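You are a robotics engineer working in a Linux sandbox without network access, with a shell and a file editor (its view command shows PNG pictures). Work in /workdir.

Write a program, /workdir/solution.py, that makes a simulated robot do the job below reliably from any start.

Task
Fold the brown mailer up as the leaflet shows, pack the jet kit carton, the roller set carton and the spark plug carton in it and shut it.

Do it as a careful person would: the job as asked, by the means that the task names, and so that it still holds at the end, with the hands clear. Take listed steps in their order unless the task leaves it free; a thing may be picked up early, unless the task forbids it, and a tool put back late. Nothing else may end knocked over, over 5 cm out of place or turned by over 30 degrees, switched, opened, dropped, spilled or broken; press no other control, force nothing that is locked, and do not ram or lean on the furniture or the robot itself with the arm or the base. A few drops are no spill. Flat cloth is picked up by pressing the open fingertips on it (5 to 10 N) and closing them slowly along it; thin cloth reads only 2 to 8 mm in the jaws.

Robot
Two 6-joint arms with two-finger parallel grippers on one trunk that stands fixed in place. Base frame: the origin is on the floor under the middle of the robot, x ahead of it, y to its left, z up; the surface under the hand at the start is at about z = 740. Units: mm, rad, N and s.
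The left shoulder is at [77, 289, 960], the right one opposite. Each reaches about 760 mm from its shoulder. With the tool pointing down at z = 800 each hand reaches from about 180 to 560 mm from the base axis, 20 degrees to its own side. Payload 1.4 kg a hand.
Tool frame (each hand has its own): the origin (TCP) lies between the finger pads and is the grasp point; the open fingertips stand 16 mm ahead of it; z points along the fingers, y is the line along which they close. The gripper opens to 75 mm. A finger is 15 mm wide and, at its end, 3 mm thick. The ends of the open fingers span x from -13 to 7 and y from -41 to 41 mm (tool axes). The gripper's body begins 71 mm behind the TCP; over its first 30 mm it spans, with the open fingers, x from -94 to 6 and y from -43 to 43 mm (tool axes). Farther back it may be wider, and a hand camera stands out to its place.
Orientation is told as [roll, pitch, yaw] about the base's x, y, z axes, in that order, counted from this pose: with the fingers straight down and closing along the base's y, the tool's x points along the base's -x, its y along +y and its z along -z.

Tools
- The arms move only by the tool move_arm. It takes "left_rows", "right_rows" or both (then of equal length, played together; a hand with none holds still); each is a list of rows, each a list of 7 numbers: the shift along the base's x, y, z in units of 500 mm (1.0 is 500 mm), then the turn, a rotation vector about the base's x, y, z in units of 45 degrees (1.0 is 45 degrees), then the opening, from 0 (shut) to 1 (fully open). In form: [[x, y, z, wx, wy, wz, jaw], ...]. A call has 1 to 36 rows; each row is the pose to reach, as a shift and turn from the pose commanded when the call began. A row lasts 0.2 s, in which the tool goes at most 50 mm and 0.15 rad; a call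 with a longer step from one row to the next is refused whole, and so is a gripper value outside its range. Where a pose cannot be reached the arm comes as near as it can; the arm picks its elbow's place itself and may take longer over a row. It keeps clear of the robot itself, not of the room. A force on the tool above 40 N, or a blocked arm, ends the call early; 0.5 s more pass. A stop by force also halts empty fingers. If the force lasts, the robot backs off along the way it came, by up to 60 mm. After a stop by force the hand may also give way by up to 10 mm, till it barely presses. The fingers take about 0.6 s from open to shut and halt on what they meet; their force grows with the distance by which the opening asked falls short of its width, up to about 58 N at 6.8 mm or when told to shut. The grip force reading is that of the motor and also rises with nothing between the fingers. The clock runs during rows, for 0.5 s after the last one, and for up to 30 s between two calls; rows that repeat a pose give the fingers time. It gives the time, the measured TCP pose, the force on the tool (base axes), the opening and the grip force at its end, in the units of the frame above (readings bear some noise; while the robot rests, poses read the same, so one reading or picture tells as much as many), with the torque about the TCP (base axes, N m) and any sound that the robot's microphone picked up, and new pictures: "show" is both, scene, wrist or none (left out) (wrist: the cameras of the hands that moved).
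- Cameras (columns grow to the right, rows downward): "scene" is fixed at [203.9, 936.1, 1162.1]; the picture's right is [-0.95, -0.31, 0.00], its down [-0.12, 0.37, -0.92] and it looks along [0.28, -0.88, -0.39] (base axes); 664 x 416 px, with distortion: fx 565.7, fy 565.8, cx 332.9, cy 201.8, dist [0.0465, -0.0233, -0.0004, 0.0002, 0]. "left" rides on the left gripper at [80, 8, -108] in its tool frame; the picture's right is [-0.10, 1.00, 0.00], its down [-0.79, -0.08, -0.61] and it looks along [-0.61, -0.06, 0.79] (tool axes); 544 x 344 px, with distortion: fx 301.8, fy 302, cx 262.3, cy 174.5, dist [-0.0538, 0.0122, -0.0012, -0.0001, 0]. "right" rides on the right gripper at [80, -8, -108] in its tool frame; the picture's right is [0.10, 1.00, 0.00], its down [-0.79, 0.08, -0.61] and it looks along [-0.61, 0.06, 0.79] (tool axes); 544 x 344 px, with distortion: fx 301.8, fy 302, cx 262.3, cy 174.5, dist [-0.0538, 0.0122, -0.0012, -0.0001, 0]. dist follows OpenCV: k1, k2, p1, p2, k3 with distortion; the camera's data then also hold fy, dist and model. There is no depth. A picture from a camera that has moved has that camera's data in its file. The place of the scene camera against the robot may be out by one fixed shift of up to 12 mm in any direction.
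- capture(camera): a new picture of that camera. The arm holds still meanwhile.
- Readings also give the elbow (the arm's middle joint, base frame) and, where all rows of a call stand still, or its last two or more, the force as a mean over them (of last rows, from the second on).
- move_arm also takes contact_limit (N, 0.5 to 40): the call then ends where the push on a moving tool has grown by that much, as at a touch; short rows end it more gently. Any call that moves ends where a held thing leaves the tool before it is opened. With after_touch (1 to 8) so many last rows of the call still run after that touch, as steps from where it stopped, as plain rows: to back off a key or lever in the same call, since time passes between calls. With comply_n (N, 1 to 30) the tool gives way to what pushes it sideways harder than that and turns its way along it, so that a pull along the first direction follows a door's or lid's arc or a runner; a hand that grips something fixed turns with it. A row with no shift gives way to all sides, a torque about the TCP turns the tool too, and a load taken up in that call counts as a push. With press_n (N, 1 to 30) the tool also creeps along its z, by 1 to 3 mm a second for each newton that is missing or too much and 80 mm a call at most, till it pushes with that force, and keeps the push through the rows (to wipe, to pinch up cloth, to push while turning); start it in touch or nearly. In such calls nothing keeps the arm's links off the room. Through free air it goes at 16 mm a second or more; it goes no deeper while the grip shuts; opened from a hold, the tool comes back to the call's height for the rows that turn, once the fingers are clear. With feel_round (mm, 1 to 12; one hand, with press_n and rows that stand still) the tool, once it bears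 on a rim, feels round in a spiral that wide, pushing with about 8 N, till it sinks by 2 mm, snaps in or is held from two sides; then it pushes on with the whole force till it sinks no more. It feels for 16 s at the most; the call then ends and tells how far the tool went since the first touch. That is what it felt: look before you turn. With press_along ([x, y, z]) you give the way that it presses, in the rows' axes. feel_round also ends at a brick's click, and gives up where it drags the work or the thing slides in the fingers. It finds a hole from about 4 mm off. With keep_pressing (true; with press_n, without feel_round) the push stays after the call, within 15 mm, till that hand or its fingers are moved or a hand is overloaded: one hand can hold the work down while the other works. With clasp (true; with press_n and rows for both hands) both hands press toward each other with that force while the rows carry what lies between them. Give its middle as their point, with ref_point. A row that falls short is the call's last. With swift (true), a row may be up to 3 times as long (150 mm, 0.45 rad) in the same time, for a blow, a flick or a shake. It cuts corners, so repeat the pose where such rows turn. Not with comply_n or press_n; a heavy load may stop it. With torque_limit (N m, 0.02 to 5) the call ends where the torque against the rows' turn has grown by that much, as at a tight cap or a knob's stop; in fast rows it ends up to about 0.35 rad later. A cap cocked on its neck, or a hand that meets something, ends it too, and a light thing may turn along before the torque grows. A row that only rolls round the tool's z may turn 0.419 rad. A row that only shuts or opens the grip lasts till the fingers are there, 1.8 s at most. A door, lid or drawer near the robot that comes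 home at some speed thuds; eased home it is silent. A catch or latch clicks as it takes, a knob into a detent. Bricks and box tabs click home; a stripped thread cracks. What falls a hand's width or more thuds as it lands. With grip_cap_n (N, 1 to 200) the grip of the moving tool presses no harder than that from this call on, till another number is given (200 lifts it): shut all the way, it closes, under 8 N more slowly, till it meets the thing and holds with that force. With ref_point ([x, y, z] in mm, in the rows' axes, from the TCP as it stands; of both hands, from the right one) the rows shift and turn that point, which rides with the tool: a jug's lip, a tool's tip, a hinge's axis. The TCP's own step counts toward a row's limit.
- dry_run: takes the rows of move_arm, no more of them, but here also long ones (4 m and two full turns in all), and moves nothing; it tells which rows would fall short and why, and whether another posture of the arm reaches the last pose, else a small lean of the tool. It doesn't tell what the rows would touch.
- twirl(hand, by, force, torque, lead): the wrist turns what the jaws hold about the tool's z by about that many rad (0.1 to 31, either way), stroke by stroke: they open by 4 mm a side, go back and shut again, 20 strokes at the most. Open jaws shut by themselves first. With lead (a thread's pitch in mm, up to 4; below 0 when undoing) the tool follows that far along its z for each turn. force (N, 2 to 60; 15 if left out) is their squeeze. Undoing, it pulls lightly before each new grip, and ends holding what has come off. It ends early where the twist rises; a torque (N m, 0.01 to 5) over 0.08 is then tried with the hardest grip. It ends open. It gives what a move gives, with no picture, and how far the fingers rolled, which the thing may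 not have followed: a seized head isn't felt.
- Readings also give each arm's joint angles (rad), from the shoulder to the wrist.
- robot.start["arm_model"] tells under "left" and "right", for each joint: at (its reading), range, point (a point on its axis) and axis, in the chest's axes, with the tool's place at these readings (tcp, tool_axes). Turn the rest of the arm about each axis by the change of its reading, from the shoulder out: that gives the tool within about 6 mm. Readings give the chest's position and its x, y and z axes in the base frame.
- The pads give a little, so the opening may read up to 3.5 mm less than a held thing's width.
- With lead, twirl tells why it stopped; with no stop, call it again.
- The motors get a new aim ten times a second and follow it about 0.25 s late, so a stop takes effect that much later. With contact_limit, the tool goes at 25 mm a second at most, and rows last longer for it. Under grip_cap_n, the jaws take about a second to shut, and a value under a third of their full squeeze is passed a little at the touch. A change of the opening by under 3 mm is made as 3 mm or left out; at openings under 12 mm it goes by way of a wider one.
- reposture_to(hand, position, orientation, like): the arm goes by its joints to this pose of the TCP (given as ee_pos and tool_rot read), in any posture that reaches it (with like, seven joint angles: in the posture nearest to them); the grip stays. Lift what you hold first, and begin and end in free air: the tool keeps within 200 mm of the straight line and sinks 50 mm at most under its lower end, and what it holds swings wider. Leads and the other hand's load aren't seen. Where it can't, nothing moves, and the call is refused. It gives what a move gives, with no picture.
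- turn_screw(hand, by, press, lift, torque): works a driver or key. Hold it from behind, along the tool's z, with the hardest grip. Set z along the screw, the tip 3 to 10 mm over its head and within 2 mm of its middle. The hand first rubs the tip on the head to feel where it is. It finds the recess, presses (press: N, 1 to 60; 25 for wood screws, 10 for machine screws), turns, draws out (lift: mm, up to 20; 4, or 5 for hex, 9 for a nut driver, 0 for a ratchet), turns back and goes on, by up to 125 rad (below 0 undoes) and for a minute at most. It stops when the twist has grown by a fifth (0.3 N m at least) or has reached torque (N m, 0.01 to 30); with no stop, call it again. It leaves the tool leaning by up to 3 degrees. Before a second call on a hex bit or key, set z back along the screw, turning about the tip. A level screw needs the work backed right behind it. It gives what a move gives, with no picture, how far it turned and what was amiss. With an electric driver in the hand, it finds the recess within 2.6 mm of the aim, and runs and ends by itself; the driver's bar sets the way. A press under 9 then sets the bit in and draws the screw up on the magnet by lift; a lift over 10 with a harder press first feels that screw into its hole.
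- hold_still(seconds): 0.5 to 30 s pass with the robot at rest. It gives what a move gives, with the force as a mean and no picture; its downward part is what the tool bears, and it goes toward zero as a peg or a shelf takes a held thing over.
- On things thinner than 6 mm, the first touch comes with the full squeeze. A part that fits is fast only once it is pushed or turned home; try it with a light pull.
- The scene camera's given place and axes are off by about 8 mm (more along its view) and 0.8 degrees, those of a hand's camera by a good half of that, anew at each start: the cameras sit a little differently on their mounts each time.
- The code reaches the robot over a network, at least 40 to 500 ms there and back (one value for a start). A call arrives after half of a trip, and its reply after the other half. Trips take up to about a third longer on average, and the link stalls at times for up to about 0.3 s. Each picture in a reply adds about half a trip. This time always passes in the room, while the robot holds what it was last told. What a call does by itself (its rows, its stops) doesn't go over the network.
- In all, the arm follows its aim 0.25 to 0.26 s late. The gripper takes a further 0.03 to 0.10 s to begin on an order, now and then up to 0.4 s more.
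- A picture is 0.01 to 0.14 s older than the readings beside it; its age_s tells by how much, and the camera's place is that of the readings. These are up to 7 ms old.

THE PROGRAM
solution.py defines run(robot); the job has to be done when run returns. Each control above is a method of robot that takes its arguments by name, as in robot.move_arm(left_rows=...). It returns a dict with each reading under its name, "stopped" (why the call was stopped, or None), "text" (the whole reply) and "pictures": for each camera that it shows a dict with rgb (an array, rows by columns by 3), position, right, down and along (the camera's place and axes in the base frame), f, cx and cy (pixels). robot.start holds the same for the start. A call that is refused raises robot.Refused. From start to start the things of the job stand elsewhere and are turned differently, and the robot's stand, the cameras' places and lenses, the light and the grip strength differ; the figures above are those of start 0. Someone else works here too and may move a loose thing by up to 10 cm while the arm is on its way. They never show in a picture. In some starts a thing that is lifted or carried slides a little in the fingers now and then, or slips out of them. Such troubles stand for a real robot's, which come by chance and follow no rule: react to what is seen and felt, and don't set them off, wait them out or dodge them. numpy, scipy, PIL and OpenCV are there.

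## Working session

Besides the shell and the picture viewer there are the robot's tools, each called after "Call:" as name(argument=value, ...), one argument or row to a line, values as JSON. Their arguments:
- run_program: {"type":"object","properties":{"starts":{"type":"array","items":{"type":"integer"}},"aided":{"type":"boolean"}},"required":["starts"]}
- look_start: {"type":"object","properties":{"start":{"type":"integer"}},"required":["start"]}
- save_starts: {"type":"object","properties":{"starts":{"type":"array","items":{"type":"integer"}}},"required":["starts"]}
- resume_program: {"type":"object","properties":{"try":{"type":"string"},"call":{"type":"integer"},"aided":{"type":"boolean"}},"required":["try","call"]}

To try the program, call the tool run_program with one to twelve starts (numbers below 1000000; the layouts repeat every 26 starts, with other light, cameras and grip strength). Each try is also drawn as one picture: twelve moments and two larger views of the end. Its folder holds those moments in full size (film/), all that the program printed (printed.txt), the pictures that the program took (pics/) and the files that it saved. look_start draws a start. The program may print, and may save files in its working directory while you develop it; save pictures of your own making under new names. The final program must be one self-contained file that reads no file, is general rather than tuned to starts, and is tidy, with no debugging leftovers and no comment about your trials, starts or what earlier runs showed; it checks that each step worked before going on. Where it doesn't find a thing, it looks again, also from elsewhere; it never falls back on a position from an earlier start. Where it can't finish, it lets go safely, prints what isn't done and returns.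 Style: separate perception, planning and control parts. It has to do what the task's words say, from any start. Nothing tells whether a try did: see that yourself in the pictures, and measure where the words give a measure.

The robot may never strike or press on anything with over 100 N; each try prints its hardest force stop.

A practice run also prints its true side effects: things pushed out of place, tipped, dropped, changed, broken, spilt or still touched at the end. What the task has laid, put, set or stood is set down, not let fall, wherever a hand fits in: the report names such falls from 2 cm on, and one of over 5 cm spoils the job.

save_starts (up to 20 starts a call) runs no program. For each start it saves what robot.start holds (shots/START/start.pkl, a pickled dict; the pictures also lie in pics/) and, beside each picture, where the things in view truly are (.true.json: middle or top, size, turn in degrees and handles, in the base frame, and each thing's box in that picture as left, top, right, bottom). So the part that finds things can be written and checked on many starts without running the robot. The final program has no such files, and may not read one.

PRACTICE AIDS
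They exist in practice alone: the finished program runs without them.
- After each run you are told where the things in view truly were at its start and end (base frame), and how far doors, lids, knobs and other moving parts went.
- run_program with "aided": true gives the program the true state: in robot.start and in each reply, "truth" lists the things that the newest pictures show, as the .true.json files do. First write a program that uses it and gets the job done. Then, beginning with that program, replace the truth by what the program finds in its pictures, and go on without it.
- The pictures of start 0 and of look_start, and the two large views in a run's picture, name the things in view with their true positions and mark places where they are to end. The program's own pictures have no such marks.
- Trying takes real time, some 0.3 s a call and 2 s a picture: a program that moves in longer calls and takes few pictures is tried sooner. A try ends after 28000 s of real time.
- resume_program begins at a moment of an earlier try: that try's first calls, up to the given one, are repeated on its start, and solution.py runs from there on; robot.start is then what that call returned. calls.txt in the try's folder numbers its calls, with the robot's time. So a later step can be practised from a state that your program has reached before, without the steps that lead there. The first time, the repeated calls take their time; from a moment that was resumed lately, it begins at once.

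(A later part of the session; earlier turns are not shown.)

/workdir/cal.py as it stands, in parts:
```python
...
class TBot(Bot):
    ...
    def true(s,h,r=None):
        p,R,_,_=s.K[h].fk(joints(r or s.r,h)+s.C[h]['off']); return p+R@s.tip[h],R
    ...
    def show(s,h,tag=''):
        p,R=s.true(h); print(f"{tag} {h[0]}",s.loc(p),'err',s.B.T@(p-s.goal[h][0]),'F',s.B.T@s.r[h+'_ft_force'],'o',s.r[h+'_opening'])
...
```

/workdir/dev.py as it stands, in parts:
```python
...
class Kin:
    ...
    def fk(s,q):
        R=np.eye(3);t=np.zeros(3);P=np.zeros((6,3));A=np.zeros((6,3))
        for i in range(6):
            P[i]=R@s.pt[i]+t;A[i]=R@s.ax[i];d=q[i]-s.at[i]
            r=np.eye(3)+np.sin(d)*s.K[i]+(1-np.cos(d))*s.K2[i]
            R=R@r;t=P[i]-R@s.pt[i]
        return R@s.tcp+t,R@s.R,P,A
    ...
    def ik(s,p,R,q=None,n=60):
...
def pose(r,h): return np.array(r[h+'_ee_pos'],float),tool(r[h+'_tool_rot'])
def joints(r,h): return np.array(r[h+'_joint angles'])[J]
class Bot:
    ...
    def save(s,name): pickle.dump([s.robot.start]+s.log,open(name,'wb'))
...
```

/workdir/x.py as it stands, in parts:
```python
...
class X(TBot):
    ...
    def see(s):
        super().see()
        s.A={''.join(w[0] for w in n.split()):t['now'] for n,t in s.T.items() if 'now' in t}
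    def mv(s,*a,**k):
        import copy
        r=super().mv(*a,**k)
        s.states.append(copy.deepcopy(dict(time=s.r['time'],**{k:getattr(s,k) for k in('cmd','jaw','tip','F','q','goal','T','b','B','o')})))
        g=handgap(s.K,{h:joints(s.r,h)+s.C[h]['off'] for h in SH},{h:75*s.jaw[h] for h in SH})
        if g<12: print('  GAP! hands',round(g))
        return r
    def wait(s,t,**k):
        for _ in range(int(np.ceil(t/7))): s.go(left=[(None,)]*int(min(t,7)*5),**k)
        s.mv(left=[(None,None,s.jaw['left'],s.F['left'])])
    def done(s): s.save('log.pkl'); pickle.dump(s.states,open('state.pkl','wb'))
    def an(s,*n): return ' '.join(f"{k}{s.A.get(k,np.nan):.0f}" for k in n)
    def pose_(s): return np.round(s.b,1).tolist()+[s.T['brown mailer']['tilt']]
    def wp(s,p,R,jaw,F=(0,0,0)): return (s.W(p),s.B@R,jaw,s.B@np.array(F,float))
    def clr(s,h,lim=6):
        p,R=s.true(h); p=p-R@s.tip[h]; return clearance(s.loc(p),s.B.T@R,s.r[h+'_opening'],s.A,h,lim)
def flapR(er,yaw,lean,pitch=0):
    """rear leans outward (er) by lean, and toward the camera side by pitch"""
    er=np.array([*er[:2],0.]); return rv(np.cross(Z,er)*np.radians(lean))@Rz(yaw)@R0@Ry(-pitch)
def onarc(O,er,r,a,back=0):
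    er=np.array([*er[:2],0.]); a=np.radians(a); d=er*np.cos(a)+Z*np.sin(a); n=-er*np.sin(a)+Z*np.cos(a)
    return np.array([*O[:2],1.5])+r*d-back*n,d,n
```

```bash
cd /workdir
sed -i 's/b.A\[/b.A.get(/' solution.py; cat > solution.py <<'EOF'
import sys; sys.path.insert(0,'/workdir')
from x import *
def run(robot):
    b=X(robot,6); wp=b.wp
    H=ori(0,0,32); HP=(22,40,2)
    b.mv(left=[wp((22,40,60),H,0),wp((22,40,8),H,0)],right=[wp((-60,-150,110),ori(45),1)])
    er=(-1,0); v=-45; O=(-61.5,v); yaw=90; push=6
    R=flapR(er,yaw,5); s=np.sign(R[:2,1]@er); b.use('right',0,37.5*s)
    b.mv(right=[wp((-141,v,60),R,1),wp((-141,v,8),R,1)])
    b.mv(left=[wp(HP,H,0,(0,0,-18))],right=[wp((-141,v,-1),R,1,(0,0,-3))],step=8)
    b.mv(left=[wp(HP,H,0,(-push*.7,0,-18))],right=[wp((-131,v,-1),R,1,(push,0,-3))],step=4)
    W=[]
    for a in np.linspace(0,32,12)[1:]:
        p,d,n=onarc(O,er,70,a,2.5); W.append(wp(p,flapR(er,yaw,5+a/4),1,-push*d+a/30*n))
    b.mv(right=W,step=4); print(b.an('fw'),b.pose_()); b.show('right'); b.wait(2)
    R=flapR(er,yaw,22)
    b.mv(left=[wp(HP,H,0,(0,0,-18))],right=[wp(p,R,1),wp((-142,v,25),R,1),wp((-138,v,5),R,1)],step=8); print('rest',b.an('fw'))
    def tip(a,lean):
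        if a>90-lean: return onarc(O,er,56,a,1.5)
        p,d,n=onarc(O,er,72,a,1.5); return p-16*flapR(er,yaw,lean)[:,2]*-1,d,n
    a0=15
    for a1,lean in((40,22),(68,22),(90,22),(110,20),(120,20),(130,15),(140,15),(150,10),(160,10)):
        W=[]
        for a in np.linspace(a0,a1,5):
            p,d,n=tip(a,lean); W.append(wp(p,flapR(er,yaw,lean),1 if a<100 else 1,n*min(a/40,2.5)-d*(2 if a<60 else 0)))
        a0=a1; b.mv(right=W,step=8,show='both' if a1 in(160,) else 'none')
        print(a1,b.an('fw','rfe','lfe','row'),b.pose_(),np.round(b.B.T@b.r['right_ft_force']),np.round(b.B.T@(b.true('right')[0]-b.goal['right'][0])))
    b.wait(10); print(b.an('fw','rfe','lfe'))
    for a in(130,100,70):
        p,d,n=onarc(O,er,56,a,2); b.mv(right=[wp(p,flapR(er,yaw,20),1)],step=8); print(a,b.an('fw','rfe','lfe'))
    b.mv(right=[wp((-90,v,110),R,1)],show='both'); print(b.an('fw','rfe','lfe'),b.pose_())
    b.done()
EOF
python3 mock.py 014_start6 10
```

```text
mock ok 24 calls
```

Call:
resume_program(
  try="runs/014_start6",
  call=10,
  aided=true,
)

```text
start 6: the program ran to its end; ended at 80 s after 24 calls; force stops 0; side effects: spares box is still touched; picture: runs/018_start6/film.png
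truly, at the start (base frame, mm): brown mailer middle [373.0, 85.0, 741.0], turned -98.0 degrees; jet kit carton middle [424.0, 412.0, 748.0], turned 46.0 degrees; brown mailer inside top [377.0, 85.0, 743.0], turned -98.0 degrees; roller set carton middle [499.0, -298.0, 749.0], turned 95.0 degrees; spark plug carton middle [353.0, -313.0, 750.0], turned 102.0 degrees; brown mailer right inner wall middle [344.0, -132.0, 741.0], turned to 0.0 degrees (shut 90.0, open 0.0); brown mailer front wall middle [276.0, 98.0, 741.0], turned to 0.0 degrees (shut 90.0, open 0.0); brown mailer right wall top middle [349.0, -93.0, 741.0], turned to 0.0 degrees (shut 90.0, open 0.0); brown mailer right outer wall middle [355.0, -53.0, 741.0], turned to 0.0 degrees (shut 90.0, open 0.0); brown mailer right front ear middle [260.0, -28.0, 741.0], turned to -0.0 degrees (shut 90.0, open 0.0); brown mailer left front ear middle [295.0, 225.0, 741.0], turned to -0.0 degrees (shut 90.0, open 0.0); brown mailer left outer wall middle [392.0, 224.0, 741.0], turned to 0.0 degrees (shut 90.0, open 0.0); brown mailer right back ear middle [452.0, -54.0, 741.0], turned to 0.0 degrees (shut 90.0, open 0.0); brown mailer back wall middle [471.0, 72.0, 741.0], turned to -0.0 degrees (shut 90.0, open 0.0); brown mailer left wall top middle [397.0, 264.0, 741.0], turned to 0.0 degrees (shut 90.0, open 0.0); brown mailer left back ear middle [486.0, 199.0, 741.0], turned to 0.0 degrees (shut 90.0, open 0.0)
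truly, at the end (base frame, mm): brown mailer middle [396.0, 32.0, 741.0], turned -84.0 degrees; jet kit carton middle [424.0, 412.0, 748.0], turned 46.0 degrees; brown mailer inside top [400.0, 32.0, 743.0], turned -84.0 degrees; roller set carton middle [499.0, -298.0, 749.0], turned 95.0 degrees; spark plug carton middle [353.0, -313.0, 750.0], turned 102.0 degrees; brown mailer left outer wall middle [380.0, 171.0, 742.0], turned to 0.0 degrees (shut 90.0, open 0.0); brown mailer back wall middle [494.0, 43.0, 741.0], turned to 0.0 degrees (shut 90.0, open 0.0); brown mailer left back ear middle [478.0, 169.0, 742.0], turned to 0.0 degrees (shut 90.0, open 0.0); brown mailer left wall top middle [376.0, 210.0, 742.0], turned to 0.1 degrees (shut 90.0, open 0.0); brown mailer front wall middle [299.0, 21.0, 742.0], turned to 0.2 degrees (shut 90.0, open 0.0); brown mailer left front ear middle [286.0, 148.0, 742.0], turned to 0.0 degrees (shut 90.0, open 0.0); brown mailer left inner wall middle [371.0, 249.0, 742.0], turned to -0.0 degrees (shut 90.0, open 0.0); brown mailer right front ear middle [314.0, -106.0, 742.0], turned to 0.0 degrees (shut 90.0, open 0.0); brown mailer right outer wall middle [412.0, -108.0, 741.0], turned to -0.0 degrees (shut 90.0, open 0.0); brown mailer lid middle [589.0, 53.0, 741.0], turned to -0.0 degrees (shut 90.0, open 0.0); brown mailer left lid wing middle [576.0, 172.0, 742.0], turned to 0.0 degrees (shut 90.0, open 0.0)
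truly, parts that move: brown mailer right inner wall turns from 90 (shut) to 0 (open) degrees: 0 at the start, 0 to 0 on the way, -0 at the end; brown mailer front wall turns from 90 (shut) to 0 (open) degrees: 0 at the start, 0 to 0.2 on the way, 0.2 at the end; brown mailer right wall top turns from 90 (shut) to 0 (open) degrees: 0 at the start, 0 to 0.1 on the way, 0.1 at the end; brown mailer right outer wall turns from 90 (shut) to 0 (open) degrees: 0 at the start, 0 to 0 on the way, -0 at the end; brown mailer right front ear turns from 90 (shut) to 0 (open) degrees: -0 at the start, -0 to -0 on the way, 0 at the end; brown mailer left front ear turns from 90 (shut) to 0 (open) degrees: -0 at the start, -0 to -0 on the way, 0 at the end; brown mailer left outer wall turns from 90 (shut) to 0 (open) degrees: 0 at the start, 0 to 0 on the way, 0 at the end; brown mailer right back ear turns from 90 (shut) to 0 (open) degrees: 0 at the start, 0 to 0 on the way, 0 at the end
fw0 [396.0, 32.0, 6.3, 0]
 r [-91.48 -33.86  41.8 ] err [33.01 10.04  5.33] F [ 0.54  1.25 -1.4 ] o 74.9
rest fw0
40 fw0 rfe0 lfe0 row0 [396.0, 32.0, 6.3, 0] [-0.  0. -0.] [10.  3.  3.]
68 fw0 rfe0 lfe0 row0 [396.0, 32.0, 6.3, 0] [-0. -1. -1.] [10.  4.  8.]
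90 fw0 rfe0 lfe0 row0 [396.0, 32.0, 6.3, 0] [-4. -3. -0.] [13.  5. 10.]
110 fw0 rfe0 lfe0 row0 [396.0, 32.0, 6.3, 0] [-1.  0.  0.] [12.  3.  8.]
120 fw0 rfe0 lfe0 row0 [396.0, 32.0, 6.3, 0] [-2. -0.  1.] [11.  3.  7.]
130 fw0 rfe0 lfe0 row0 [396.0, 32.0, 6.3, 0] [-3. -1.  0.] [9. 2. 4.]
140 fw0 rfe0 lfe0 row0 [396.0, 32.0, 6.3, 0] [-2. -0.  0.] [7. 2. 3.]
150 fw0 rfe0 lfe0 row0 [396.0, 32.0, 6.3, 0] [-2. -2.  0.] [5. 2. 1.]
  GAP! hands 8
160 fw0 rfe0 lfe0 row0 [396.0, 32.0, 6.3, 0] [-1. -1.  2.] [ 2.  1. -1.]
  GAP! hands 8
fw0 rfe0 lfe0
130 fw0 rfe0 lfe0
100 fw0 rfe0 lfe0
70 fw0 rfe0 lfe0
fw0 rfe0 lfe0 [396.0, 32.0, 6.3, 0]
```

```bash
cd /workdir && cat > tmp/t11.py <<'EOF'
import sys; sys.path.insert(0,'/workdir')
from x import *
for run,idx in(('018',(2,3,4,5)),('016',(4,5,6,7,8)),('015',(4,5,6,7,8)),('017',(13,14,15,16,18,19,20,21,23,24,25,26))):
    L=pickle.load(open(f'runs/{run}_start6/log.pkl','rb'))
    class F: start=L[0]
    b=X(F,6); print(run)
    for i in idx:
        r=L[i]; b.r=r; b.see(); p,R=b.true('right',r); R=b.B.T@R; p=b.loc(p); s=np.sign(-R[0,1])
        o=p+R@[0,37.5*s,0]; n=p-R@[0,37.5*s,0]
        print(i,'outer',o.round(1),'inner z %.1f'%n[2],'lean %.1f pitch %.1f yaw %.1f'%(np.degrees(R[0,2]),np.degrees(R[1,2]),np.degrees(R[1,1])),'F',(b.B.T@r['right_ft_force']).round(1),b.an('fw'),np.round(b.b,1))
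EOF
python3 tmp/t11.py
```

```text
018
2 outer [-141.6  -42.3   11.7] inner z 18.3 lean 5.1 pitch 0.5 yaw 0.1 F [0.1 0.3 1.7] fw0 [393.   31.    5.1]
3 outer [-143.6  -44.4   -1.8] inner z 4.3 lean 4.7 pitch 0.2 yaw -0.1 F [ 0.8 -0.6  0.5] fw0 [393.   31.    5.1]
4 outer [-129.3  -42.9   -1.3] inner z 7.2 lean 6.5 pitch -0.1 yaw 0.6 F [-7.2 -2.   1.2] fw0 [394.   32.    5.9]
5 outer [-91.5 -33.9  41.8] inner z 66.7 lean 19.0 pitch 1.8 yaw 1.2 F [ 0.5  1.2 -1.4] fw0 [396.   32.    6.3]
016
4 outer [-140.8  -55.1    8.4] inner z 18.9 lean 8.0 pitch -0.1 yaw 0.0 F [-1.  -0.1 -1.9] fw0 [393.   31.    5.1]
5 outer [-142.5  -57.2   -2. ] inner z 8.2 lean 7.8 pitch -0.3 yaw -0.2 F [0.3 0.3 5.7] fw0 [393.   31.    5.1]
6 outer [-129.6  -54.8   -1.2] inner z 11.9 lean 10.0 pitch -0.3 yaw 0.5 F [-5.1 -1.5  1.6] fw0 [396.  32.   6.]
7 outer [-105.9  -44.7   21.1] inner z 40.3 lean 14.7 pitch 0.9 yaw 2.3 F [ 0.2  0.1 -0.8] fw0 [401.  33.   8.]
8 outer [-91.4 -48.9  41.1] inner z 60.4 lean 14.7 pitch 1.0 yaw 0.5 F [ 0.2  0.1 -0.6] fw0 [401.  33.   8.]
015
4 outer [-142.1  -36.3    7.2] inner z 17.2 lean 7.6 pitch -0.1 yaw -0.1 F [-1.4 -3.   0.4] fw0 [393.   31.    5.1]
5 outer [-143.5  -37.    -2.1] inner z 8.1 lean 7.7 pitch 0.1 yaw -0.2 F [-0.6  0.7  6.5] fw0 [393.   31.    5.1]
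6 outer [-129.5  -36.3   -1.3] inner z 11.2 lean 9.6 pitch -0.2 yaw 0.3 F [-5.  -1.  -0.4] fw-0 [394.   31.    5.6]
7 outer [-130.2  -36.9   15.1] inner z 27.0 lean 9.1 pitch -0.6 yaw 0.6 F [-3.3 -0.4 -1.1] fw1 [397.   30.    6.2]
8 outer [-126.7  -37.    34. ] inner z 44.2 lean 7.8 pitch -1.0 yaw 1.0 F [-5.  -1.3 -1.1] fw4 [399.   29.    7.1]
017
13 outer [-141.7  -39.7    8.8] inner z 10.8 lean 1.5 pitch -0.1 yaw -0.5 F [ 0.4  0.6 -0.2] fw0 [393.   31.    5.1]
14 outer [-141.4  -38.6   -1.7] inner z 0.9 lean 1.9 pitch 0.4 yaw -0.4 F [1.1 0.9 0.9] fw0 [393.   31.    5.1]
15 outer [-129.5  -37.    -1.6] inner z 2.7 lean 3.3 pitch 0.3 yaw -0.2 F [-8.1 -3.6  0.4] fw-0 [393.   31.    5.1]
16 outer [-128.8  -36.9    8.3] inner z 11.9 lean 2.7 pitch 0.3 yaw -0.0 F [-5.5  1.1 -2.5] fw7 [393.   31.    5.1]
18 outer [-142.8  -40.6    9.4] inner z 16.5 lean 5.5 pitch 0.1 yaw -0.1 F [ 0.2  1.  -0.3] fw0 [393.   31.    5.1]
19 outer [-142.   -39.4   -1.3] inner z 6.1 lean 5.7 pitch 0.4 yaw 0.0 F [ 0.2 -0.2  1.4] fw0 [393.   31.    5.1]
20 outer [-129.6  -38.1   -1.2] inner z 8.0 lean 7.0 pitch 0.1 yaw -0.1 F [-2.4  3.6  0.2] fw0 [393.   31.    5.1]
21 outer [-128.9  -38.2    8.3] inner z 17.0 lean 6.6 pitch 0.0 yaw -0.1 F [-4.   0.2 -3.1] fw7 [393.   31.    5.1]
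23 outer [-142.3  -40.4   10.4] inner z 22.7 lean 9.4 pitch -0.2 yaw -0.2 F [ 1.4  0.4 -0.6] fw0 [393.   31.    5.1]
24 outer [-143.6  -41.2   -0.9] inner z 11.4 lean 9.4 pitch 0.0 yaw -0.1 F [-0.7  0.6  0.8] fw0 [393.   31.    5.1]
25 outer [-129.5  -38.    -0.6] inner z 13.2 lean 10.5 pitch 0.4 yaw 0.2 F [-2.   2.1 -0.4] fw-0 [393.   31.    5.1]
26 outer [-104.5  -32.1   13. ] inner z 33.2 lean 15.4 pitch 1.0 yaw 0.6 F [-1.7 -2.9 -0.8] fw0 [393.   31.    5.1]
```

```bash
cd /workdir && cat > solution.py <<'EOF'
import sys; sys.path.insert(0,'/workdir')
from x import *
def run(robot):
    b=X(robot,6); wp=b.wp; out={}
    H=ori(0,0,32); HP=(22,60,2)
    b.mv(left=[wp((22,60,60),H,0),wp((22,60,8),H,0),wp(HP,H,0,(0,0,-12))],right=[wp((-60,-150,110),ori(45),1)])
    def scan(tag,E,er,R,jaw,pt):
        er=np.array([*er,0.]); E=np.array([*E,0.]); b.use('right',*pt); D=[]
        b.mv(right=[wp(E+60*Z,R,jaw),wp(E+8*er+8*Z,R,jaw)])
        for s in np.arange(5,-13,-.75):
            b.mv(right=[wp(E+s*er+7*Z,R,jaw),wp(E+s*er+7*Z,R,jaw),wp(E+s*er-1*Z,R,jaw,(0,0,-2.5))],step=4)
            p,Q=pose(b.r,'right'); q,_=b.K['right'].ik(p,Q,joints(b.r,'right')); p,Q,_,_=b.K['right'].fk(q+b.C['right']['off']); x=b.loc(p+Q@b.tip['right'])
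            D.append(((x-E)@er,x[2]))
        b.mv(right=[wp(E+60*Z,R,jaw)]); out[tag]=D
    er=(-1,0); R=flapR(er,90,8); s=np.sign(R[:2,1]@er)
    scan('pad8',(-133.7,-45),er,R,1,(0,37.5*s))
    scan('pad30',(-133.7,-45),er,flapR(er,90,25),1,(0,37.5*s))
    scan('closed0',(-133.7,-45),er,flapR(er,90,0),0,(0,0))
    er=(0,-1)
    scan('slope',(0,-253),er,ori(90),0,(0,0))
    scan('straight',(0,-253),er,ori(-70),0,(0,0))
    scan('pad8side',(0,-253),er,flapR(er,0,8),1,(0,-37.5))
    scan('pad8pitch25',(0,-253),er,flapR(er,0,8,25),1,(6,-37.5))
    pickle.dump(out,open('scan.pkl','wb')); print(b.pose_())
    b.done()
EOF
python3 mock.py 014_start6 10
```

```text
mock ok 183 calls
```

Call:
resume_program(
  try="runs/014_start6",
  call=10,
  aided=true,
)

```text
start 6: the program ran to its end; ended at 365 s after 183 calls; force stops 0; side effects: spares box is still touched; picture: runs/019_start6/film.png
truly, at the start (base frame, mm): brown mailer middle [373.0, 85.0, 741.0], turned -98.0 degrees; jet kit carton middle [424.0, 412.0, 748.0], turned 46.0 degrees; brown mailer inside top [377.0, 85.0, 743.0], turned -98.0 degrees; roller set carton middle [499.0, -298.0, 749.0], turned 95.0 degrees; spark plug carton middle [353.0, -313.0, 750.0], turned 102.0 degrees; brown mailer right inner wall middle [344.0, -132.0, 741.0], turned to 0.0 degrees (shut 90.0, open 0.0); brown mailer front wall middle [276.0, 98.0, 741.0], turned to 0.0 degrees (shut 90.0, open 0.0); brown mailer right wall top middle [349.0, -93.0, 741.0], turned to 0.0 degrees (shut 90.0, open 0.0); brown mailer right outer wall middle [355.0, -53.0, 741.0], turned to 0.0 degrees (shut 90.0, open 0.0); brown mailer right front ear middle [260.0, -28.0, 741.0], turned to -0.0 degrees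 (shut 90.0, open 0.0); brown mailer left front ear middle [295.0, 225.0, 741.0], turned to -0.0 degrees (shut 90.0, open 0.0); brown mailer left outer wall middle [392.0, 224.0, 741.0], turned to 0.0 degrees (shut 90.0, open 0.0); brown mailer right back ear middle [452.0, -54.0, 741.0], turned to 0.0 degrees (shut 90.0, open 0.0); brown mailer back wall middle [471.0, 72.0, 741.0], turned to -0.0 degrees (shut 90.0, open 0.0); brown mailer left wall top middle [397.0, 264.0, 741.0], turned to 0.0 degrees (shut 90.0, open 0.0); brown mailer left back ear middle [486.0, 199.0, 741.0], turned to 0.0 degrees (shut 90.0, open 0.0)
truly, at the end (base frame, mm): brown mailer middle [393.0, 31.0, 741.0], turned -85.0 degrees; jet kit carton middle [424.0, 412.0, 748.0], turned 46.0 degrees; brown mailer inside top [397.0, 31.0, 743.0], turned -85.0 degrees; roller set carton middle [499.0, -298.0, 749.0], turned 95.0 degrees; spark plug carton middle [353.0, -313.0, 750.0], turned 102.0 degrees; brown mailer left outer wall middle [381.0, 171.0, 741.0], turned to -0.0 degrees (shut 90.0, open 0.0); brown mailer right inner wall middle [413.0, -187.0, 742.0], turned to -0.0 degrees (shut 90.0, open 0.0); brown mailer right wall top middle [410.0, -148.0, 742.0], turned to 0.0 degrees (shut 90.0, open 0.0); brown mailer left back ear middle [478.0, 167.0, 742.0], turned to 0.0 degrees (shut 90.0, open 0.0); brown mailer left wall top middle [377.0, 210.0, 742.0], turned to 0.1 degrees (shut 90.0, open 0.0); brown mailer back wall middle [491.0, 40.0, 741.0], turned to 0.0 degrees (shut 90.0, open 0.0); brown mailer right outer wall middle [406.0, -108.0, 741.0], turned to -0.0 degrees (shut 90.0, open 0.0); brown mailer left front ear middle [286.0, 150.0, 742.0], turned to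 0.0 degrees (shut 90.0, open 0.0); brown mailer front wall middle [296.0, 22.0, 742.0], turned to 0.0 degrees (shut 90.0, open 0.0); brown mailer left inner wall middle [374.0, 249.0, 742.0], turned to -0.0 degrees (shut 90.0, open 0.0); brown mailer right front ear middle [309.0, -105.0, 742.0], turned to -0.0 degrees (shut 90.0, open 0.0)
truly, parts that move: brown mailer right inner wall turns from 90 (shut) to 0 (open) degrees: 0 at the start, 0 to 0 on the way, -0 at the end; brown mailer front wall turns from 90 (shut) to 0 (open) degrees: 0 at the start, 0 to 0 on the way, 0 at the end; brown mailer right wall top turns from 90 (shut) to 0 (open) degrees: 0 at the start, 0 to 0.1 on the way, 0 at the end; brown mailer right outer wall turns from 90 (shut) to 0 (open) degrees: 0 at the start, 0 to 0 on the way, -0 at the end; brown mailer right front ear turns from 90 (shut) to 0 (open) degrees: -0 at the start, -0 to -0 on the way, -0 at the end; brown mailer left front ear turns from 90 (shut) to 0 (open) degrees: -0 at the start, -0 to -0 on the way, 0 at the end; brown mailer left outer wall turns from 90 (shut) to 0 (open) degrees: 0 at the start, 0 to 0 on the way, -0 at the end; brown mailer right back ear turns from 90 (shut) to 0 (open) degrees: 0 at the start, 0 to 0 on the way, -0 at the end
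[393.0, 31.0, 5.1, 0]
```

```bash
cd /workdir && cat > plot.py <<'EOF'
import cv2,numpy as np
def plot(series,xr,yr,size=(520,260),grid=(1,1),title=''):
    im=np.full((size[1],size[0],3),255,'u1'); f=lambda x,y:(int((x-xr[0])/(xr[1]-xr[0])*size[0]),int(size[1]-(y-yr[0])/(yr[1]-yr[0])*size[1]))
    for x in np.arange(np.ceil(xr[0]/grid[0])*grid[0],xr[1],grid[0]): cv2.line(im,f(x,yr[0]),f(x,yr[1]),(0,0,0) if abs(x)<1e-9 else (215,215,215)); 
    for y in np.arange(np.ceil(yr[0]/grid[1])*grid[1],yr[1],grid[1]): cv2.line(im,f(xr[0],y),f(xr[1],y),(0,0,0) if abs(y)<1e-9 else (215,215,215))
    for s,c in zip(series,[(0,0,255),(255,0,0),(0,150,0),(200,0,200),(0,150,200)]*5):
        for x,y in s: cv2.circle(im,f(x,y),3,c,-1)
    cv2.putText(im,title,(4,16),0,.55,(0,0,0),1); return im
def sheet(ims,n,name='tmp/a.png'):
    ims=list(ims)
    while len(ims)%n: ims.append(0*ims[0])
    cv2.imwrite(name,np.vstack([np.hstack([cv2.copyMakeBorder(i,1,1,1,1,0) for i in ims[k:k+n]]) for k in range(0,len(ims),n)]))
EOF
python3 -c "
from plot import *; import pickle
o=pickle.load(open('runs/019_start6/scan.pkl','rb'))
sheet([plot([v],(-15,7),(-4,5),(440,180),title=k) for k,v in o.items()],3)"
```

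```text
(no output)
```

View /workdir/tmp/a.png

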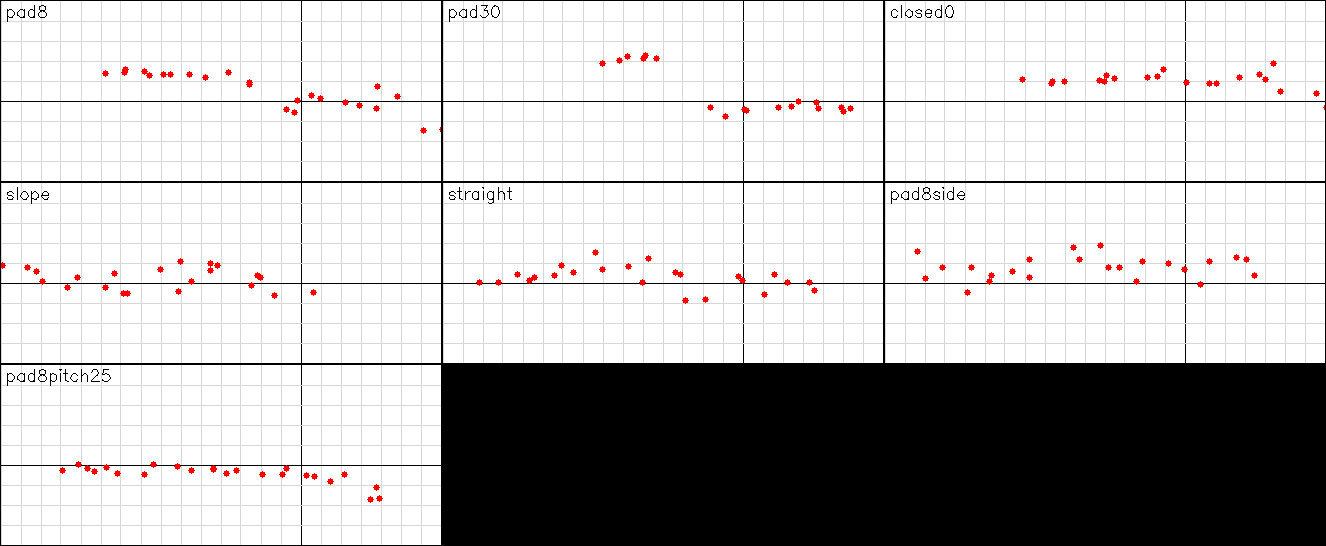

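```bash
cd /workdir && cat > solution.py <<'EOF'
import sys; sys.path.insert(0,'/workdir')
from x import *
def run(robot):
    b=X(robot,6); wp=b.wp; rg=np.random.default_rng(1); D=[]
    H=ori(0,0,32); HP=(22,25,2)
    b.mv(left=[wp((22,25,60),H,0),wp((22,25,8),H,0)],right=[wp((-60,-150,110),ori(45),1)])
    er=(-1,0); yaw=90
    R=flapR(er,yaw,8); s=np.sign(R[:2,1]@er); b.use('right',0,37.5*s)
    b.mv(right=[wp((-141,-40,60),R,1)])
    for i in range(90):
        lean=rg.choice([3,6,9]); push=rg.choice([3,4,5,6.5]); press=rg.choice([3,7]); rel=rg.choice([0,4]); sp=rg.choice([1,2,4]); v=rg.uniform(-45,-25); O=(-61.5,v)
        R=flapR(er,yaw,lean); p0=b.pose_()
        b.mv(left=[wp((22,25,7),H,0)],right=[wp((-120,v,12),R,1),wp((-120,v,0),R,1,(0,0,-5)),wp((-120,v,10),R,1),wp((-141,v,9),R,1)],step=10); a0=b.A.get('fw',0)
        b.mv(left=[wp(HP,H,0,(0,0,-22))],right=[wp((-139,v,-1),R,1,(0,0,-press))],step=8)
        hold=wp(HP,H,0,(-push*.7,0,-22))
        b.mv(left=[hold],right=[wp((-131,v,-1),R,1,(push,0,-press))],step=4)
        x0=b.loc(b.true('right')[0]); W=[wp((-131,v,-1),R,1,(push,0,-press*(1-k/rel))) for k in range(1,rel+1)]
        for z in np.arange(-1+sp,7.01,sp): W.append(wp((-131,v,z),R,1,(push,0,0)))
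        b.mv(right=W,step=5); x=b.loc(b.true('right')[0]); a1=b.A.get('fw',0)
        b.mv(left=[wp(HP,H,0,(0,0,-18))],right=[wp((-141,v,10),R,1)])
        D.append((lean,push,press,rel,sp,a0,x0[0],x0[2],x[0],x[2],a1,np.linalg.norm(np.subtract(b.pose_(),p0)[:2])))
    np.save('D.npy',D)
    b.done()
EOF
sed -i "s/if g<12: print/if g<0: print/" x.py; python3 mock.py 014_start6 10
```

```text
mock ok 452 calls
```

Call:
resume_program(
  try="runs/014_start6",
  call=10,
  aided=true,
)

```text
start 6: the program ran to its end; ended at 870 s after 452 calls; force stops 0; side effects: spares box is still touched; picture: runs/020_start6/film.png
truly, at the start (base frame, mm): brown mailer middle [373.0, 85.0, 741.0], turned -98.0 degrees; jet kit carton middle [424.0, 412.0, 748.0], turned 46.0 degrees; brown mailer inside top [377.0, 85.0, 743.0], turned -98.0 degrees; roller set carton middle [499.0, -298.0, 749.0], turned 95.0 degrees; spark plug carton middle [353.0, -313.0, 750.0], turned 102.0 degrees; brown mailer right inner wall middle [344.0, -132.0, 741.0], turned to 0.0 degrees (shut 90.0, open 0.0); brown mailer front wall middle [276.0, 98.0, 741.0], turned to 0.0 degrees (shut 90.0, open 0.0); brown mailer right wall top middle [349.0, -93.0, 741.0], turned to 0.0 degrees (shut 90.0, open 0.0); brown mailer right outer wall middle [355.0, -53.0, 741.0], turned to 0.0 degrees (shut 90.0, open 0.0); brown mailer right front ear middle [260.0, -28.0, 741.0], turned to -0.0 degrees (shut 90.0, open 0.0); brown mailer left front ear middle [295.0, 225.0, 741.0], turned to -0.0 degrees (shut 90.0, open 0.0); brown mailer left outer wall middle [392.0, 224.0, 741.0], turned to 0.0 degrees (shut 90.0, open 0.0); brown mailer right back ear middle [452.0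, -54.0, 741.0], turned to 0.0 degrees (shut 90.0, open 0.0); brown mailer back wall middle [471.0, 72.0, 741.0], turned to -0.0 degrees (shut 90.0, open 0.0); brown mailer left wall top middle [397.0, 264.0, 741.0], turned to 0.0 degrees (shut 90.0, open 0.0); brown mailer left back ear middle [486.0, 199.0, 741.0], turned to 0.0 degrees (shut 90.0, open 0.0)
truly, at the end (base frame, mm): brown mailer middle [399.0, 29.0, 741.0], turned -82.0 degrees; jet kit carton middle [424.0, 412.0, 748.0], turned 46.0 degrees; brown mailer inside top [403.0, 30.0, 743.0], turned -82.0 degrees; roller set carton middle [499.0, -298.0, 749.0], turned 95.0 degrees; brown mailer front wall middle [302.0, 16.0, 742.0], turned to 0.5 degrees (shut 90.0, open 0.0); brown mailer back wall middle [496.0, 42.0, 742.0], turned to 0.0 degrees (shut 90.0, open 0.0); brown mailer left outer wall middle [379.0, 168.0, 742.0], turned to 0.0 degrees (shut 90.0, open 0.0); brown mailer right front ear middle [320.0, -111.0, 742.0], turned to 0.0 degrees (shut 90.0, open 0.0); brown mailer left back ear middle [477.0, 169.0, 742.0], turned to 0.0 degrees (shut 90.0, open 0.0); brown mailer left wall top middle [374.0, 207.0, 742.0], turned to 0.0 degrees (shut 90.0, open 0.0); brown mailer left front ear middle [285.0, 142.0, 742.0], turned to 0.0 degrees (shut 90.0, open 0.0); brown mailer right outer wall middle [418.0, -110.0, 742.0], turned to 0.0 degrees (shut 90.0, open 0.0); brown mailer left inner wall middle [369.0, 246.0, 742.0], turned to -0.0 degrees (shut 90.0, open 0.0); brown mailer right wall top middle [423.0, -149.0, 742.0], turned to 0.0 degrees (shut 90.0, open 0.0); brown mailer lid middle [591.0, 56.0, 742.0], turned to -0.0 degrees (shut 90.0, open 0.0); brown mailer right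 back ear middle [512.0, -84.0, 742.0], turned to 0.0 degrees (shut 90.0, open 0.0)
truly, parts that move: brown mailer right inner wall turns from 90 (shut) to 0 (open) degrees: 0 at the start, 0 to 0 on the way, -0 at the end; brown mailer front wall turns from 90 (shut) to 0 (open) degrees: 0 at the start, 0 to 5.8 on the way, 0.5 at the end; brown mailer right wall top turns from 90 (shut) to 0 (open) degrees: 0 at the start, 0 to 0.1 on the way, 0 at the end; brown mailer right outer wall turns from 90 (shut) to 0 (open) degrees: 0 at the start, 0 to 0 on the way, 0 at the end; brown mailer right front ear turns from 90 (shut) to 0 (open) degrees: -0 at the start, -0 to -0 on the way, 0 at the end; brown mailer left front ear turns from 90 (shut) to 0 (open) degrees: -0 at the start, -0 to -0 on the way, 0 at the end; brown mailer left outer wall turns from 90 (shut) to 0 (open) degrees: 0 at the start, 0 to 0 on the way, 0 at the end; brown mailer right back ear turns from 90 (shut) to 0 (open) degrees: 0 at the start, 0 to 0 on the way, 0 at the end
```

```bash
cd /workdir && python3 -c "
import numpy as np
np.set_printoptions(precision=1,suppress=True,linewidth=200)
D=np.load('runs/020_start6/D.npy'); ok=(D[:,8]<-127)&(D[:,10]>1.5)
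print(ok.mean(), D[:,5].max())
for j,n in enumerate('lean push press rel sp'.split()): print(n,[(float(v),round(float(ok[D[:,j]==v].mean()),2)) for v in np.unique(D[:,j])])
print(D[~ok][:30]); print(np.percentile(D[ok][:,5:],[10,50,90],axis=0))
"
```

```text
0.8555555555555555 -0.0
lean [(3.0, 1.0), (6.0, 1.0), (9.0, 0.63)]
push [(3.0, 0.62), (4.0, 0.85), (5.0, 1.0), (6.5, 1.0)]
press [(3.0, 0.82), (7.0, 0.9)]
rel [(0.0, 0.85), (4.0, 0.86)]
sp [(1.0, 0.96), (2.0, 0.73), (4.0, 0.88)]
[[   9.     3.     7.     0.     2.    -0.  -138.1   -1.5 -120.    10.6    0.9    1. ]
 [   9.     3.     3.     4.     2.    -0.  -130.4   -1.  -118.4   10.7    1.1    0. ]
 [   9.     3.     3.     0.     2.    -0.  -130.6   -0.8 -119.2   10.7    0.9    0. ]
 [   9.     4.     3.     4.     4.    -0.  -130.5   -0.5 -117.    10.5    0.7    0. ]
 [   9.     3.     3.     4.     1.    -0.  -130.9   -0.8 -117.5   10.2    0.9    0. ]
 [   9.     3.     7.     0.     2.    -0.  -138.8   -1.8 -123.5    7.5    0.7    0. ]
 [   9.     4.     3.     4.     2.    -0.  -130.5   -0.8 -115.     7.9    0.8    0. ]
 [   9.     3.     3.     0.     2.    -0.  -131.    -1.4 -126.8    6.5    0.6    0. ]
 [   9.     3.     7.     4.     4.    -0.  -135.7   -1.8 -124.2    7.1    0.7    0. ]
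 [   9.     3.     3.     4.     2.    -0.  -130.3   -0.6 -119.4   10.1    0.6    0. ]
 [   9.     4.     3.     0.     4.    -0.  -111.4    2.3 -105.8   13.2    0.     0. ]
 [   9.     3.     3.     4.     2.    -0.  -130.2   -0.7 -120.5   10.3    1.1    0. ]
 [   9.     3.     7.     0.     4.    -0.  -138.9   -1.4 -125.8    5.4    0.7    0. ]]
[[  -0.  -134.4   -2.1 -130.2    4.7    4.4    0. ]
 [   0.  -130.    -1.6 -129.6    5.3    4.9    0. ]
 [   0.  -129.2   -0.8 -128.9    6.1    5.3    1. ]]
```

```bash
cd /workdir
python3 - <<'EOF'
s=open('runs/018_start6/solution.py').read()
s=s.replace('push=6','push=5').replace('R=flapR(er,yaw,5);','R=flapR(er,yaw,3.5);').replace('-18','-22').replace('(0,0,-3)','(0,0,-6)').replace('(push,0,-3)','(push,0,-6)').replace('flapR(er,yaw,5+a/4)','R').replace('np.linspace(0,32,12)[1:]','np.linspace(0,32,19)').replace('a/30*n','a/40*n').replace('(22,40,','(22,35,').replace('(-141,v,-1)','(-138,v,-1)')
s=s.replace("b.show('right'); b.wait(2)","b.show('right'); b.wait(2)\n    if b.A.get('fw',20)<10: return")
open('solution.py','w').write(s)
EOF
python3 mock.py 014_start6 10
```

```text
mock ok 24 calls
```

Call:
resume_program(
  try="runs/014_start6",
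  call=10,
  aided=true,
)

```text
start 6: the program ran to its end; ended at 42 s after 7 calls; force stops 0; side effects: spares box is still touched; picture: runs/021_start6/film.png
truly, at the start (base frame, mm): brown mailer middle [373.0, 85.0, 741.0], turned -98.0 degrees; jet kit carton middle [424.0, 412.0, 748.0], turned 46.0 degrees; brown mailer inside top [377.0, 85.0, 743.0], turned -98.0 degrees; roller set carton middle [499.0, -298.0, 749.0], turned 95.0 degrees; spark plug carton middle [353.0, -313.0, 750.0], turned 102.0 degrees; brown mailer right inner wall middle [344.0, -132.0, 741.0], turned to 0.0 degrees (shut 90.0, open 0.0); brown mailer front wall middle [276.0, 98.0, 741.0], turned to 0.0 degrees (shut 90.0, open 0.0); brown mailer right wall top middle [349.0, -93.0, 741.0], turned to 0.0 degrees (shut 90.0, open 0.0); brown mailer right outer wall middle [355.0, -53.0, 741.0], turned to 0.0 degrees (shut 90.0, open 0.0); brown mailer right front ear middle [260.0, -28.0, 741.0], turned to -0.0 degrees (shut 90.0, open 0.0); brown mailer left front ear middle [295.0, 225.0, 741.0], turned to -0.0 degrees (shut 90.0, open 0.0); brown mailer left outer wall middle [392.0, 224.0, 741.0], turned to 0.0 degrees (shut 90.0, open 0.0); brown mailer right back ear middle [452.0, -54.0, 741.0], turned to 0.0 degrees (shut 90.0, open 0.0); brown mailer back wall middle [471.0, 72.0, 741.0], turned to -0.0 degrees (shut 90.0, open 0.0); brown mailer left wall top middle [397.0, 264.0, 741.0], turned to 0.0 degrees (shut 90.0, open 0.0); brown mailer left back ear middle [486.0, 199.0, 741.0], turned to 0.0 degrees (shut 90.0, open 0.0)
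truly, at the end (base frame, mm): brown mailer middle [394.0, 31.0, 741.0], turned -85.0 degrees; jet kit carton middle [424.0, 412.0, 748.0], turned 46.0 degrees; brown mailer inside top [398.0, 32.0, 743.0], turned -85.0 degrees; roller set carton middle [499.0, -298.0, 749.0], turned 95.0 degrees; spark plug carton middle [353.0, -313.0, 750.0], turned 102.0 degrees; brown mailer front wall middle [296.0, 23.0, 741.0], turned to 0.0 degrees (shut 90.0, open 0.0); brown mailer left outer wall middle [381.0, 171.0, 742.0], turned to 0.0 degrees (shut 90.0, open 0.0); brown mailer back wall middle [491.0, 41.0, 741.0], turned to 0.0 degrees (shut 90.0, open 0.0); brown mailer left back ear middle [478.0, 167.0, 742.0], turned to 0.0 degrees (shut 90.0, open 0.0); brown mailer right front ear middle [309.0, -104.0, 742.0], turned to 0.0 degrees (shut 90.0, open 0.0); brown mailer left wall top middle [377.0, 211.0, 742.0], turned to 0.1 degrees (shut 90.0, open 0.0); brown mailer right outer wall middle [406.0, -108.0, 742.0], turned to 0.0 degrees (shut 90.0, open 0.0); brown mailer left front ear middle [286.0, 150.0, 742.0], turned to 0.0 degrees (shut 90.0, open 0.0); brown mailer right wall top middle [410.0, -148.0, 742.0], turned to 0.1 degrees (shut 90.0, open 0.0); brown mailer left inner wall middle [373.0, 250.0, 742.0], turned to -0.0 degrees (shut 90.0, open 0.0); brown mailer lid middle [587.0, 49.0, 741.0], turned to -0.0 degrees (shut 90.0, open 0.0)
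truly, parts that move: brown mailer right inner wall turns from 90 (shut) to 0 (open) degrees: 0 at the start, 0 to 0 on the way, -0 at the end; brown mailer front wall turns from 90 (shut) to 0 (open) degrees: 0 at the start, 0 to 0 on the way, 0 at the end; brown mailer right wall top turns from 90 (shut) to 0 (open) degrees: 0 at the start, 0 to 0.1 on the way, 0.1 at the end; brown mailer right outer wall turns from 90 (shut) to 0 (open) degrees: 0 at the start, 0 to 0 on the way, 0 at the end; brown mailer right front ear turns from 90 (shut) to 0 (open) degrees: -0 at the start, -0 to -0 on the way, 0 at the end; brown mailer left front ear turns from 90 (shut) to 0 (open) degrees: -0 at the start, -0 to -0 on the way, 0 at the end; brown mailer left outer wall turns from 90 (shut) to 0 (open) degrees: 0 at the start, 0 to 0 on the way, 0 at the end; brown mailer right back ear turns from 90 (shut) to 0 (open) degrees: 0 at the start, 0 to 0 on the way, 0 at the end
fw0 [394.0, 31.0, 5.1, 0]
 r [-93.11 -34.79  38.06] err [28.99  9.21  1.58] F [-0.75  0.57  1.1 ] o 74.9
```

```bash
cd /workdir && python3 - <<'EOF'
s=open('solution.py').read()
a=s.index("    W=[]\n    for a in np.linspace(0,32"); 
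s=s[:a]+'''    b.show('right')
    for a in np.linspace(0,32,19):
        p,d,n=onarc(O,er,70,a,2.5); b.mv(right=[wp(p,R,1,-push*d+a/40*n)],step=4); x=b.loc(b.true('right')[0]); print('%.0f'%a,b.A.get('fw'),b.A.get('bw'),x.round(1),b.pose_()[3],np.round(b.B.T@b.r['right_ft_force']),np.round(b.B.T@b.r['left_ft_force']),b.loc(b.true('left')[0]).round(1))
        if np.hypot(x[0]+61.5,x[2])<60: break
    b.done()
'''
open('solution.py','w').write(s)
EOF
python3 mock.py 014_start6 10
```

```text
mock ok 5 calls
```

Call:
resume_program(
  try="runs/014_start6",
  call=10,
  aided=true,
)

```text
start 6: the program ran to its end; ended at 41 s after 13 calls; force stops 0; side effects: spares box is still touched; picture: runs/022_start6/film.png
truly, at the start (base frame, mm): brown mailer middle [373.0, 85.0, 741.0], turned -98.0 degrees; jet kit carton middle [424.0, 412.0, 748.0], turned 46.0 degrees; brown mailer inside top [377.0, 85.0, 743.0], turned -98.0 degrees; roller set carton middle [499.0, -298.0, 749.0], turned 95.0 degrees; spark plug carton middle [353.0, -313.0, 750.0], turned 102.0 degrees; brown mailer right inner wall middle [344.0, -132.0, 741.0], turned to 0.0 degrees (shut 90.0, open 0.0); brown mailer front wall middle [276.0, 98.0, 741.0], turned to 0.0 degrees (shut 90.0, open 0.0); brown mailer right wall top middle [349.0, -93.0, 741.0], turned to 0.0 degrees (shut 90.0, open 0.0); brown mailer right outer wall middle [355.0, -53.0, 741.0], turned to 0.0 degrees (shut 90.0, open 0.0); brown mailer right front ear middle [260.0, -28.0, 741.0], turned to -0.0 degrees (shut 90.0, open 0.0); brown mailer left front ear middle [295.0, 225.0, 741.0], turned to -0.0 degrees (shut 90.0, open 0.0); brown mailer left outer wall middle [392.0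, 224.0, 741.0], turned to 0.0 degrees (shut 90.0, open 0.0); brown mailer right back ear middle [452.0, -54.0, 741.0], turned to 0.0 degrees (shut 90.0, open 0.0); brown mailer back wall middle [471.0, 72.0, 741.0], turned to -0.0 degrees (shut 90.0, open 0.0); brown mailer left wall top middle [397.0, 264.0, 741.0], turned to 0.0 degrees (shut 90.0, open 0.0); brown mailer left back ear middle [486.0, 199.0, 741.0], turned to 0.0 degrees (shut 90.0, open 0.0)
truly, at the end (base frame, mm): brown mailer middle [393.0, 31.0, 741.0], turned -85.0 degrees; jet kit carton middle [424.0, 412.0, 748.0], turned 46.0 degrees; brown mailer inside top [397.0, 32.0, 743.0], turned -85.0 degrees; spark plug carton middle [353.0, -313.0, 750.0], turned 102.0 degrees; brown mailer front wall middle [296.0, 23.0, 741.0], turned to -0.0 degrees (shut 90.0, open 0.0); brown mailer left outer wall middle [381.0, 171.0, 742.0], turned to 0.0 degrees (shut 90.0, open 0.0); brown mailer back wall middle [491.0, 40.0, 742.0], turned to 0.0 degrees (shut 90.0, open 0.0); brown mailer right front ear middle [309.0, -104.0, 742.0], turned to 0.0 degrees (shut 90.0, open 0.0); brown mailer left back ear middle [478.0, 167.0, 742.0], turned to 0.0 degrees (shut 90.0, open 0.0); brown mailer left wall top middle [377.0, 211.0, 742.0], turned to 0.1 degrees (shut 90.0, open 0.0); brown mailer right outer wall middle [406.0, -108.0, 741.0], turned to 0.0 degrees (shut 90.0, open 0.0); brown mailer left front ear middle [286.0, 150.0, 742.0], turned to 0.0 degrees (shut 90.0, open 0.0); brown mailer right wall top middle [410.0, -148.0, 742.0], turned to 0.1 degrees (shut 90.0, open 0.0); brown mailer left inner wall middle [374.0, 250.0, 742.0], turned to -0.0 degrees (shut 90.0, open 0.0); brown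 mailer lid middle [587.0, 49.0, 742.0], turned to -0.0 degrees (shut 90.0, open 0.0); brown mailer left lid wing middle [576.0, 168.0, 742.0], turned to 0.0 degrees (shut 90.0, open 0.0)
truly, parts that move: brown mailer right inner wall turns from 90 (shut) to 0 (open) degrees: 0 at the start, 0 to 0 on the way, -0 at the end; brown mailer front wall turns from 90 (shut) to 0 (open) degrees: 0 at the start, 0 to 7.9 on the way, -0 at the end; brown mailer right wall top turns from 90 (shut) to 0 (open) degrees: 0 at the start, 0 to 0.1 on the way, 0.1 at the end; brown mailer right outer wall turns from 90 (shut) to 0 (open) degrees: 0 at the start, 0 to 0 on the way, 0 at the end; brown mailer right front ear turns from 90 (shut) to 0 (open) degrees: -0 at the start, -0 to -0 on the way, 0 at the end; brown mailer left front ear turns from 90 (shut) to 0 (open) degrees: -0 at the start, -0 to -0 on the way, 0 at the end; brown mailer left outer wall turns from 90 (shut) to 0 (open) degrees: 0 at the start, 0 to 0 on the way, 0 at the end; brown mailer right back ear turns from 90 (shut) to 0 (open) degrees: 0 at the start, 0 to 0 on the way, 0 at the end
 r [-129.22  -43.82   -1.54] err [ 1.78  1.18 -0.54] F [-6.59 -2.92  2.  ] o 74.9
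0 1.0 0.0 [-129.6  -43.8   -0.4] 0 [-6. -0.  1.] [ 3.  1. 22.] [12.5 44.2 -1.8]
2 1.2 0.0 [-129.6  -43.7    0.4] 0 [-5. -1. -2.] [ 4. -0. 22.] [12.5 44.2 -1.8]
4 2.7 0.0 [-129.1  -44.1    1.8] 0 [-4. -1. -0.] [ 2.  1. 22.] [12.5 44.2 -1.8]
5 4.0 0.0 [-129.1  -44.4    3.7] 0 [-5.  1. -1.] [ 3.  1. 22.] [12.5 44.  -1.7]
7 5.2 0.0 [-129.   -43.7    5.7] 0 [-5. -0. -1.] [ 3.  0. 22.] [12.5 44.  -1.7]
9 6.2 0.0 [-129.1  -43.8    6.8] 0 [-5. -1. -3.] [ 2.  1. 22.] [12.5 44.  -1.7]
11 7.3 0.0 [-128.9  -43.6    8.2] 0 [-3. -1. -2.] [ 2.  1. 22.] [12.5 44.  -1.7]
12 7.9 0.0 [-129.   -44.2    8.7] 0 [-4.  1. -2.] [ 2.  1. 23.] [12.5 44.  -1.7]
14 -0.0 0.0 [-105.3  -36.1   18.9] 0 [-3. -3.  1.] [ 1.  0. 22.] [12.5 44.  -1.7]
```

```bash
cd /workdir
cat > solution.py <<'EOF'
import sys; sys.path.insert(0,'/workdir')
from x import *
def run(robot):
    b=X(robot,6); wp=b.wp
    H=ori(0,-3,18); HP=(25,35,2)
    b.mv(left=[wp((25,35,60),H,0),wp((25,35,8),H,0)],right=[wp((-60,-150,110),ori(45),1)])
    er=(-1,0); v=-35; O=(-61.5,v); yaw=90
    R=flapR(er,yaw,3); s=np.sign(R[:2,1]@er); b.use('right',0,37.5*s)
    b.mv(right=[wp((-141,v,60),R,1)])
    for push in(7,9,12):
        b.mv(left=[wp((25,35,8),H,0)],right=[wp((-141,v,20),R,1),wp((-141,v,8),R,1)])
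        b.mv(left=[wp(HP,H,0),wp(HP,H,0,(0,0,-26))],right=[wp((-138,v,-1),R,1,(0,0,-6))],step=8)
        b.mv(left=[wp(HP,H,0,(-push*.5,0,-26))],right=[wp((-131,v,-1),R,1,(push,0,-6))],step=4)
        print('push',push,b.pose_(),b.loc(b.true('left')[0]).round(1))
        for a in np.arange(0,40,3):
            p,d,n=onarc(O,er,70,a,2.5); b.mv(right=[wp(p,R,1,-push*d+min(2,a/5)*n)],step=4); x=b.loc(b.true('right')[0]); print('%.0f'%a,b.A.get('fw'),x[::2].round(1),np.round(b.B.T@b.r['right_ft_force'])[::2],end='; ')
            if np.hypot(x[0]+61.5,x[2])<60: break
        else: break
        print(b.pose_())
    b.done()
EOF
python3 mock.py 014_start6 10
```

```text
  GAP! hands -2
  GAP! hands -5
  GAP! hands -7
mock ok 14 calls
```

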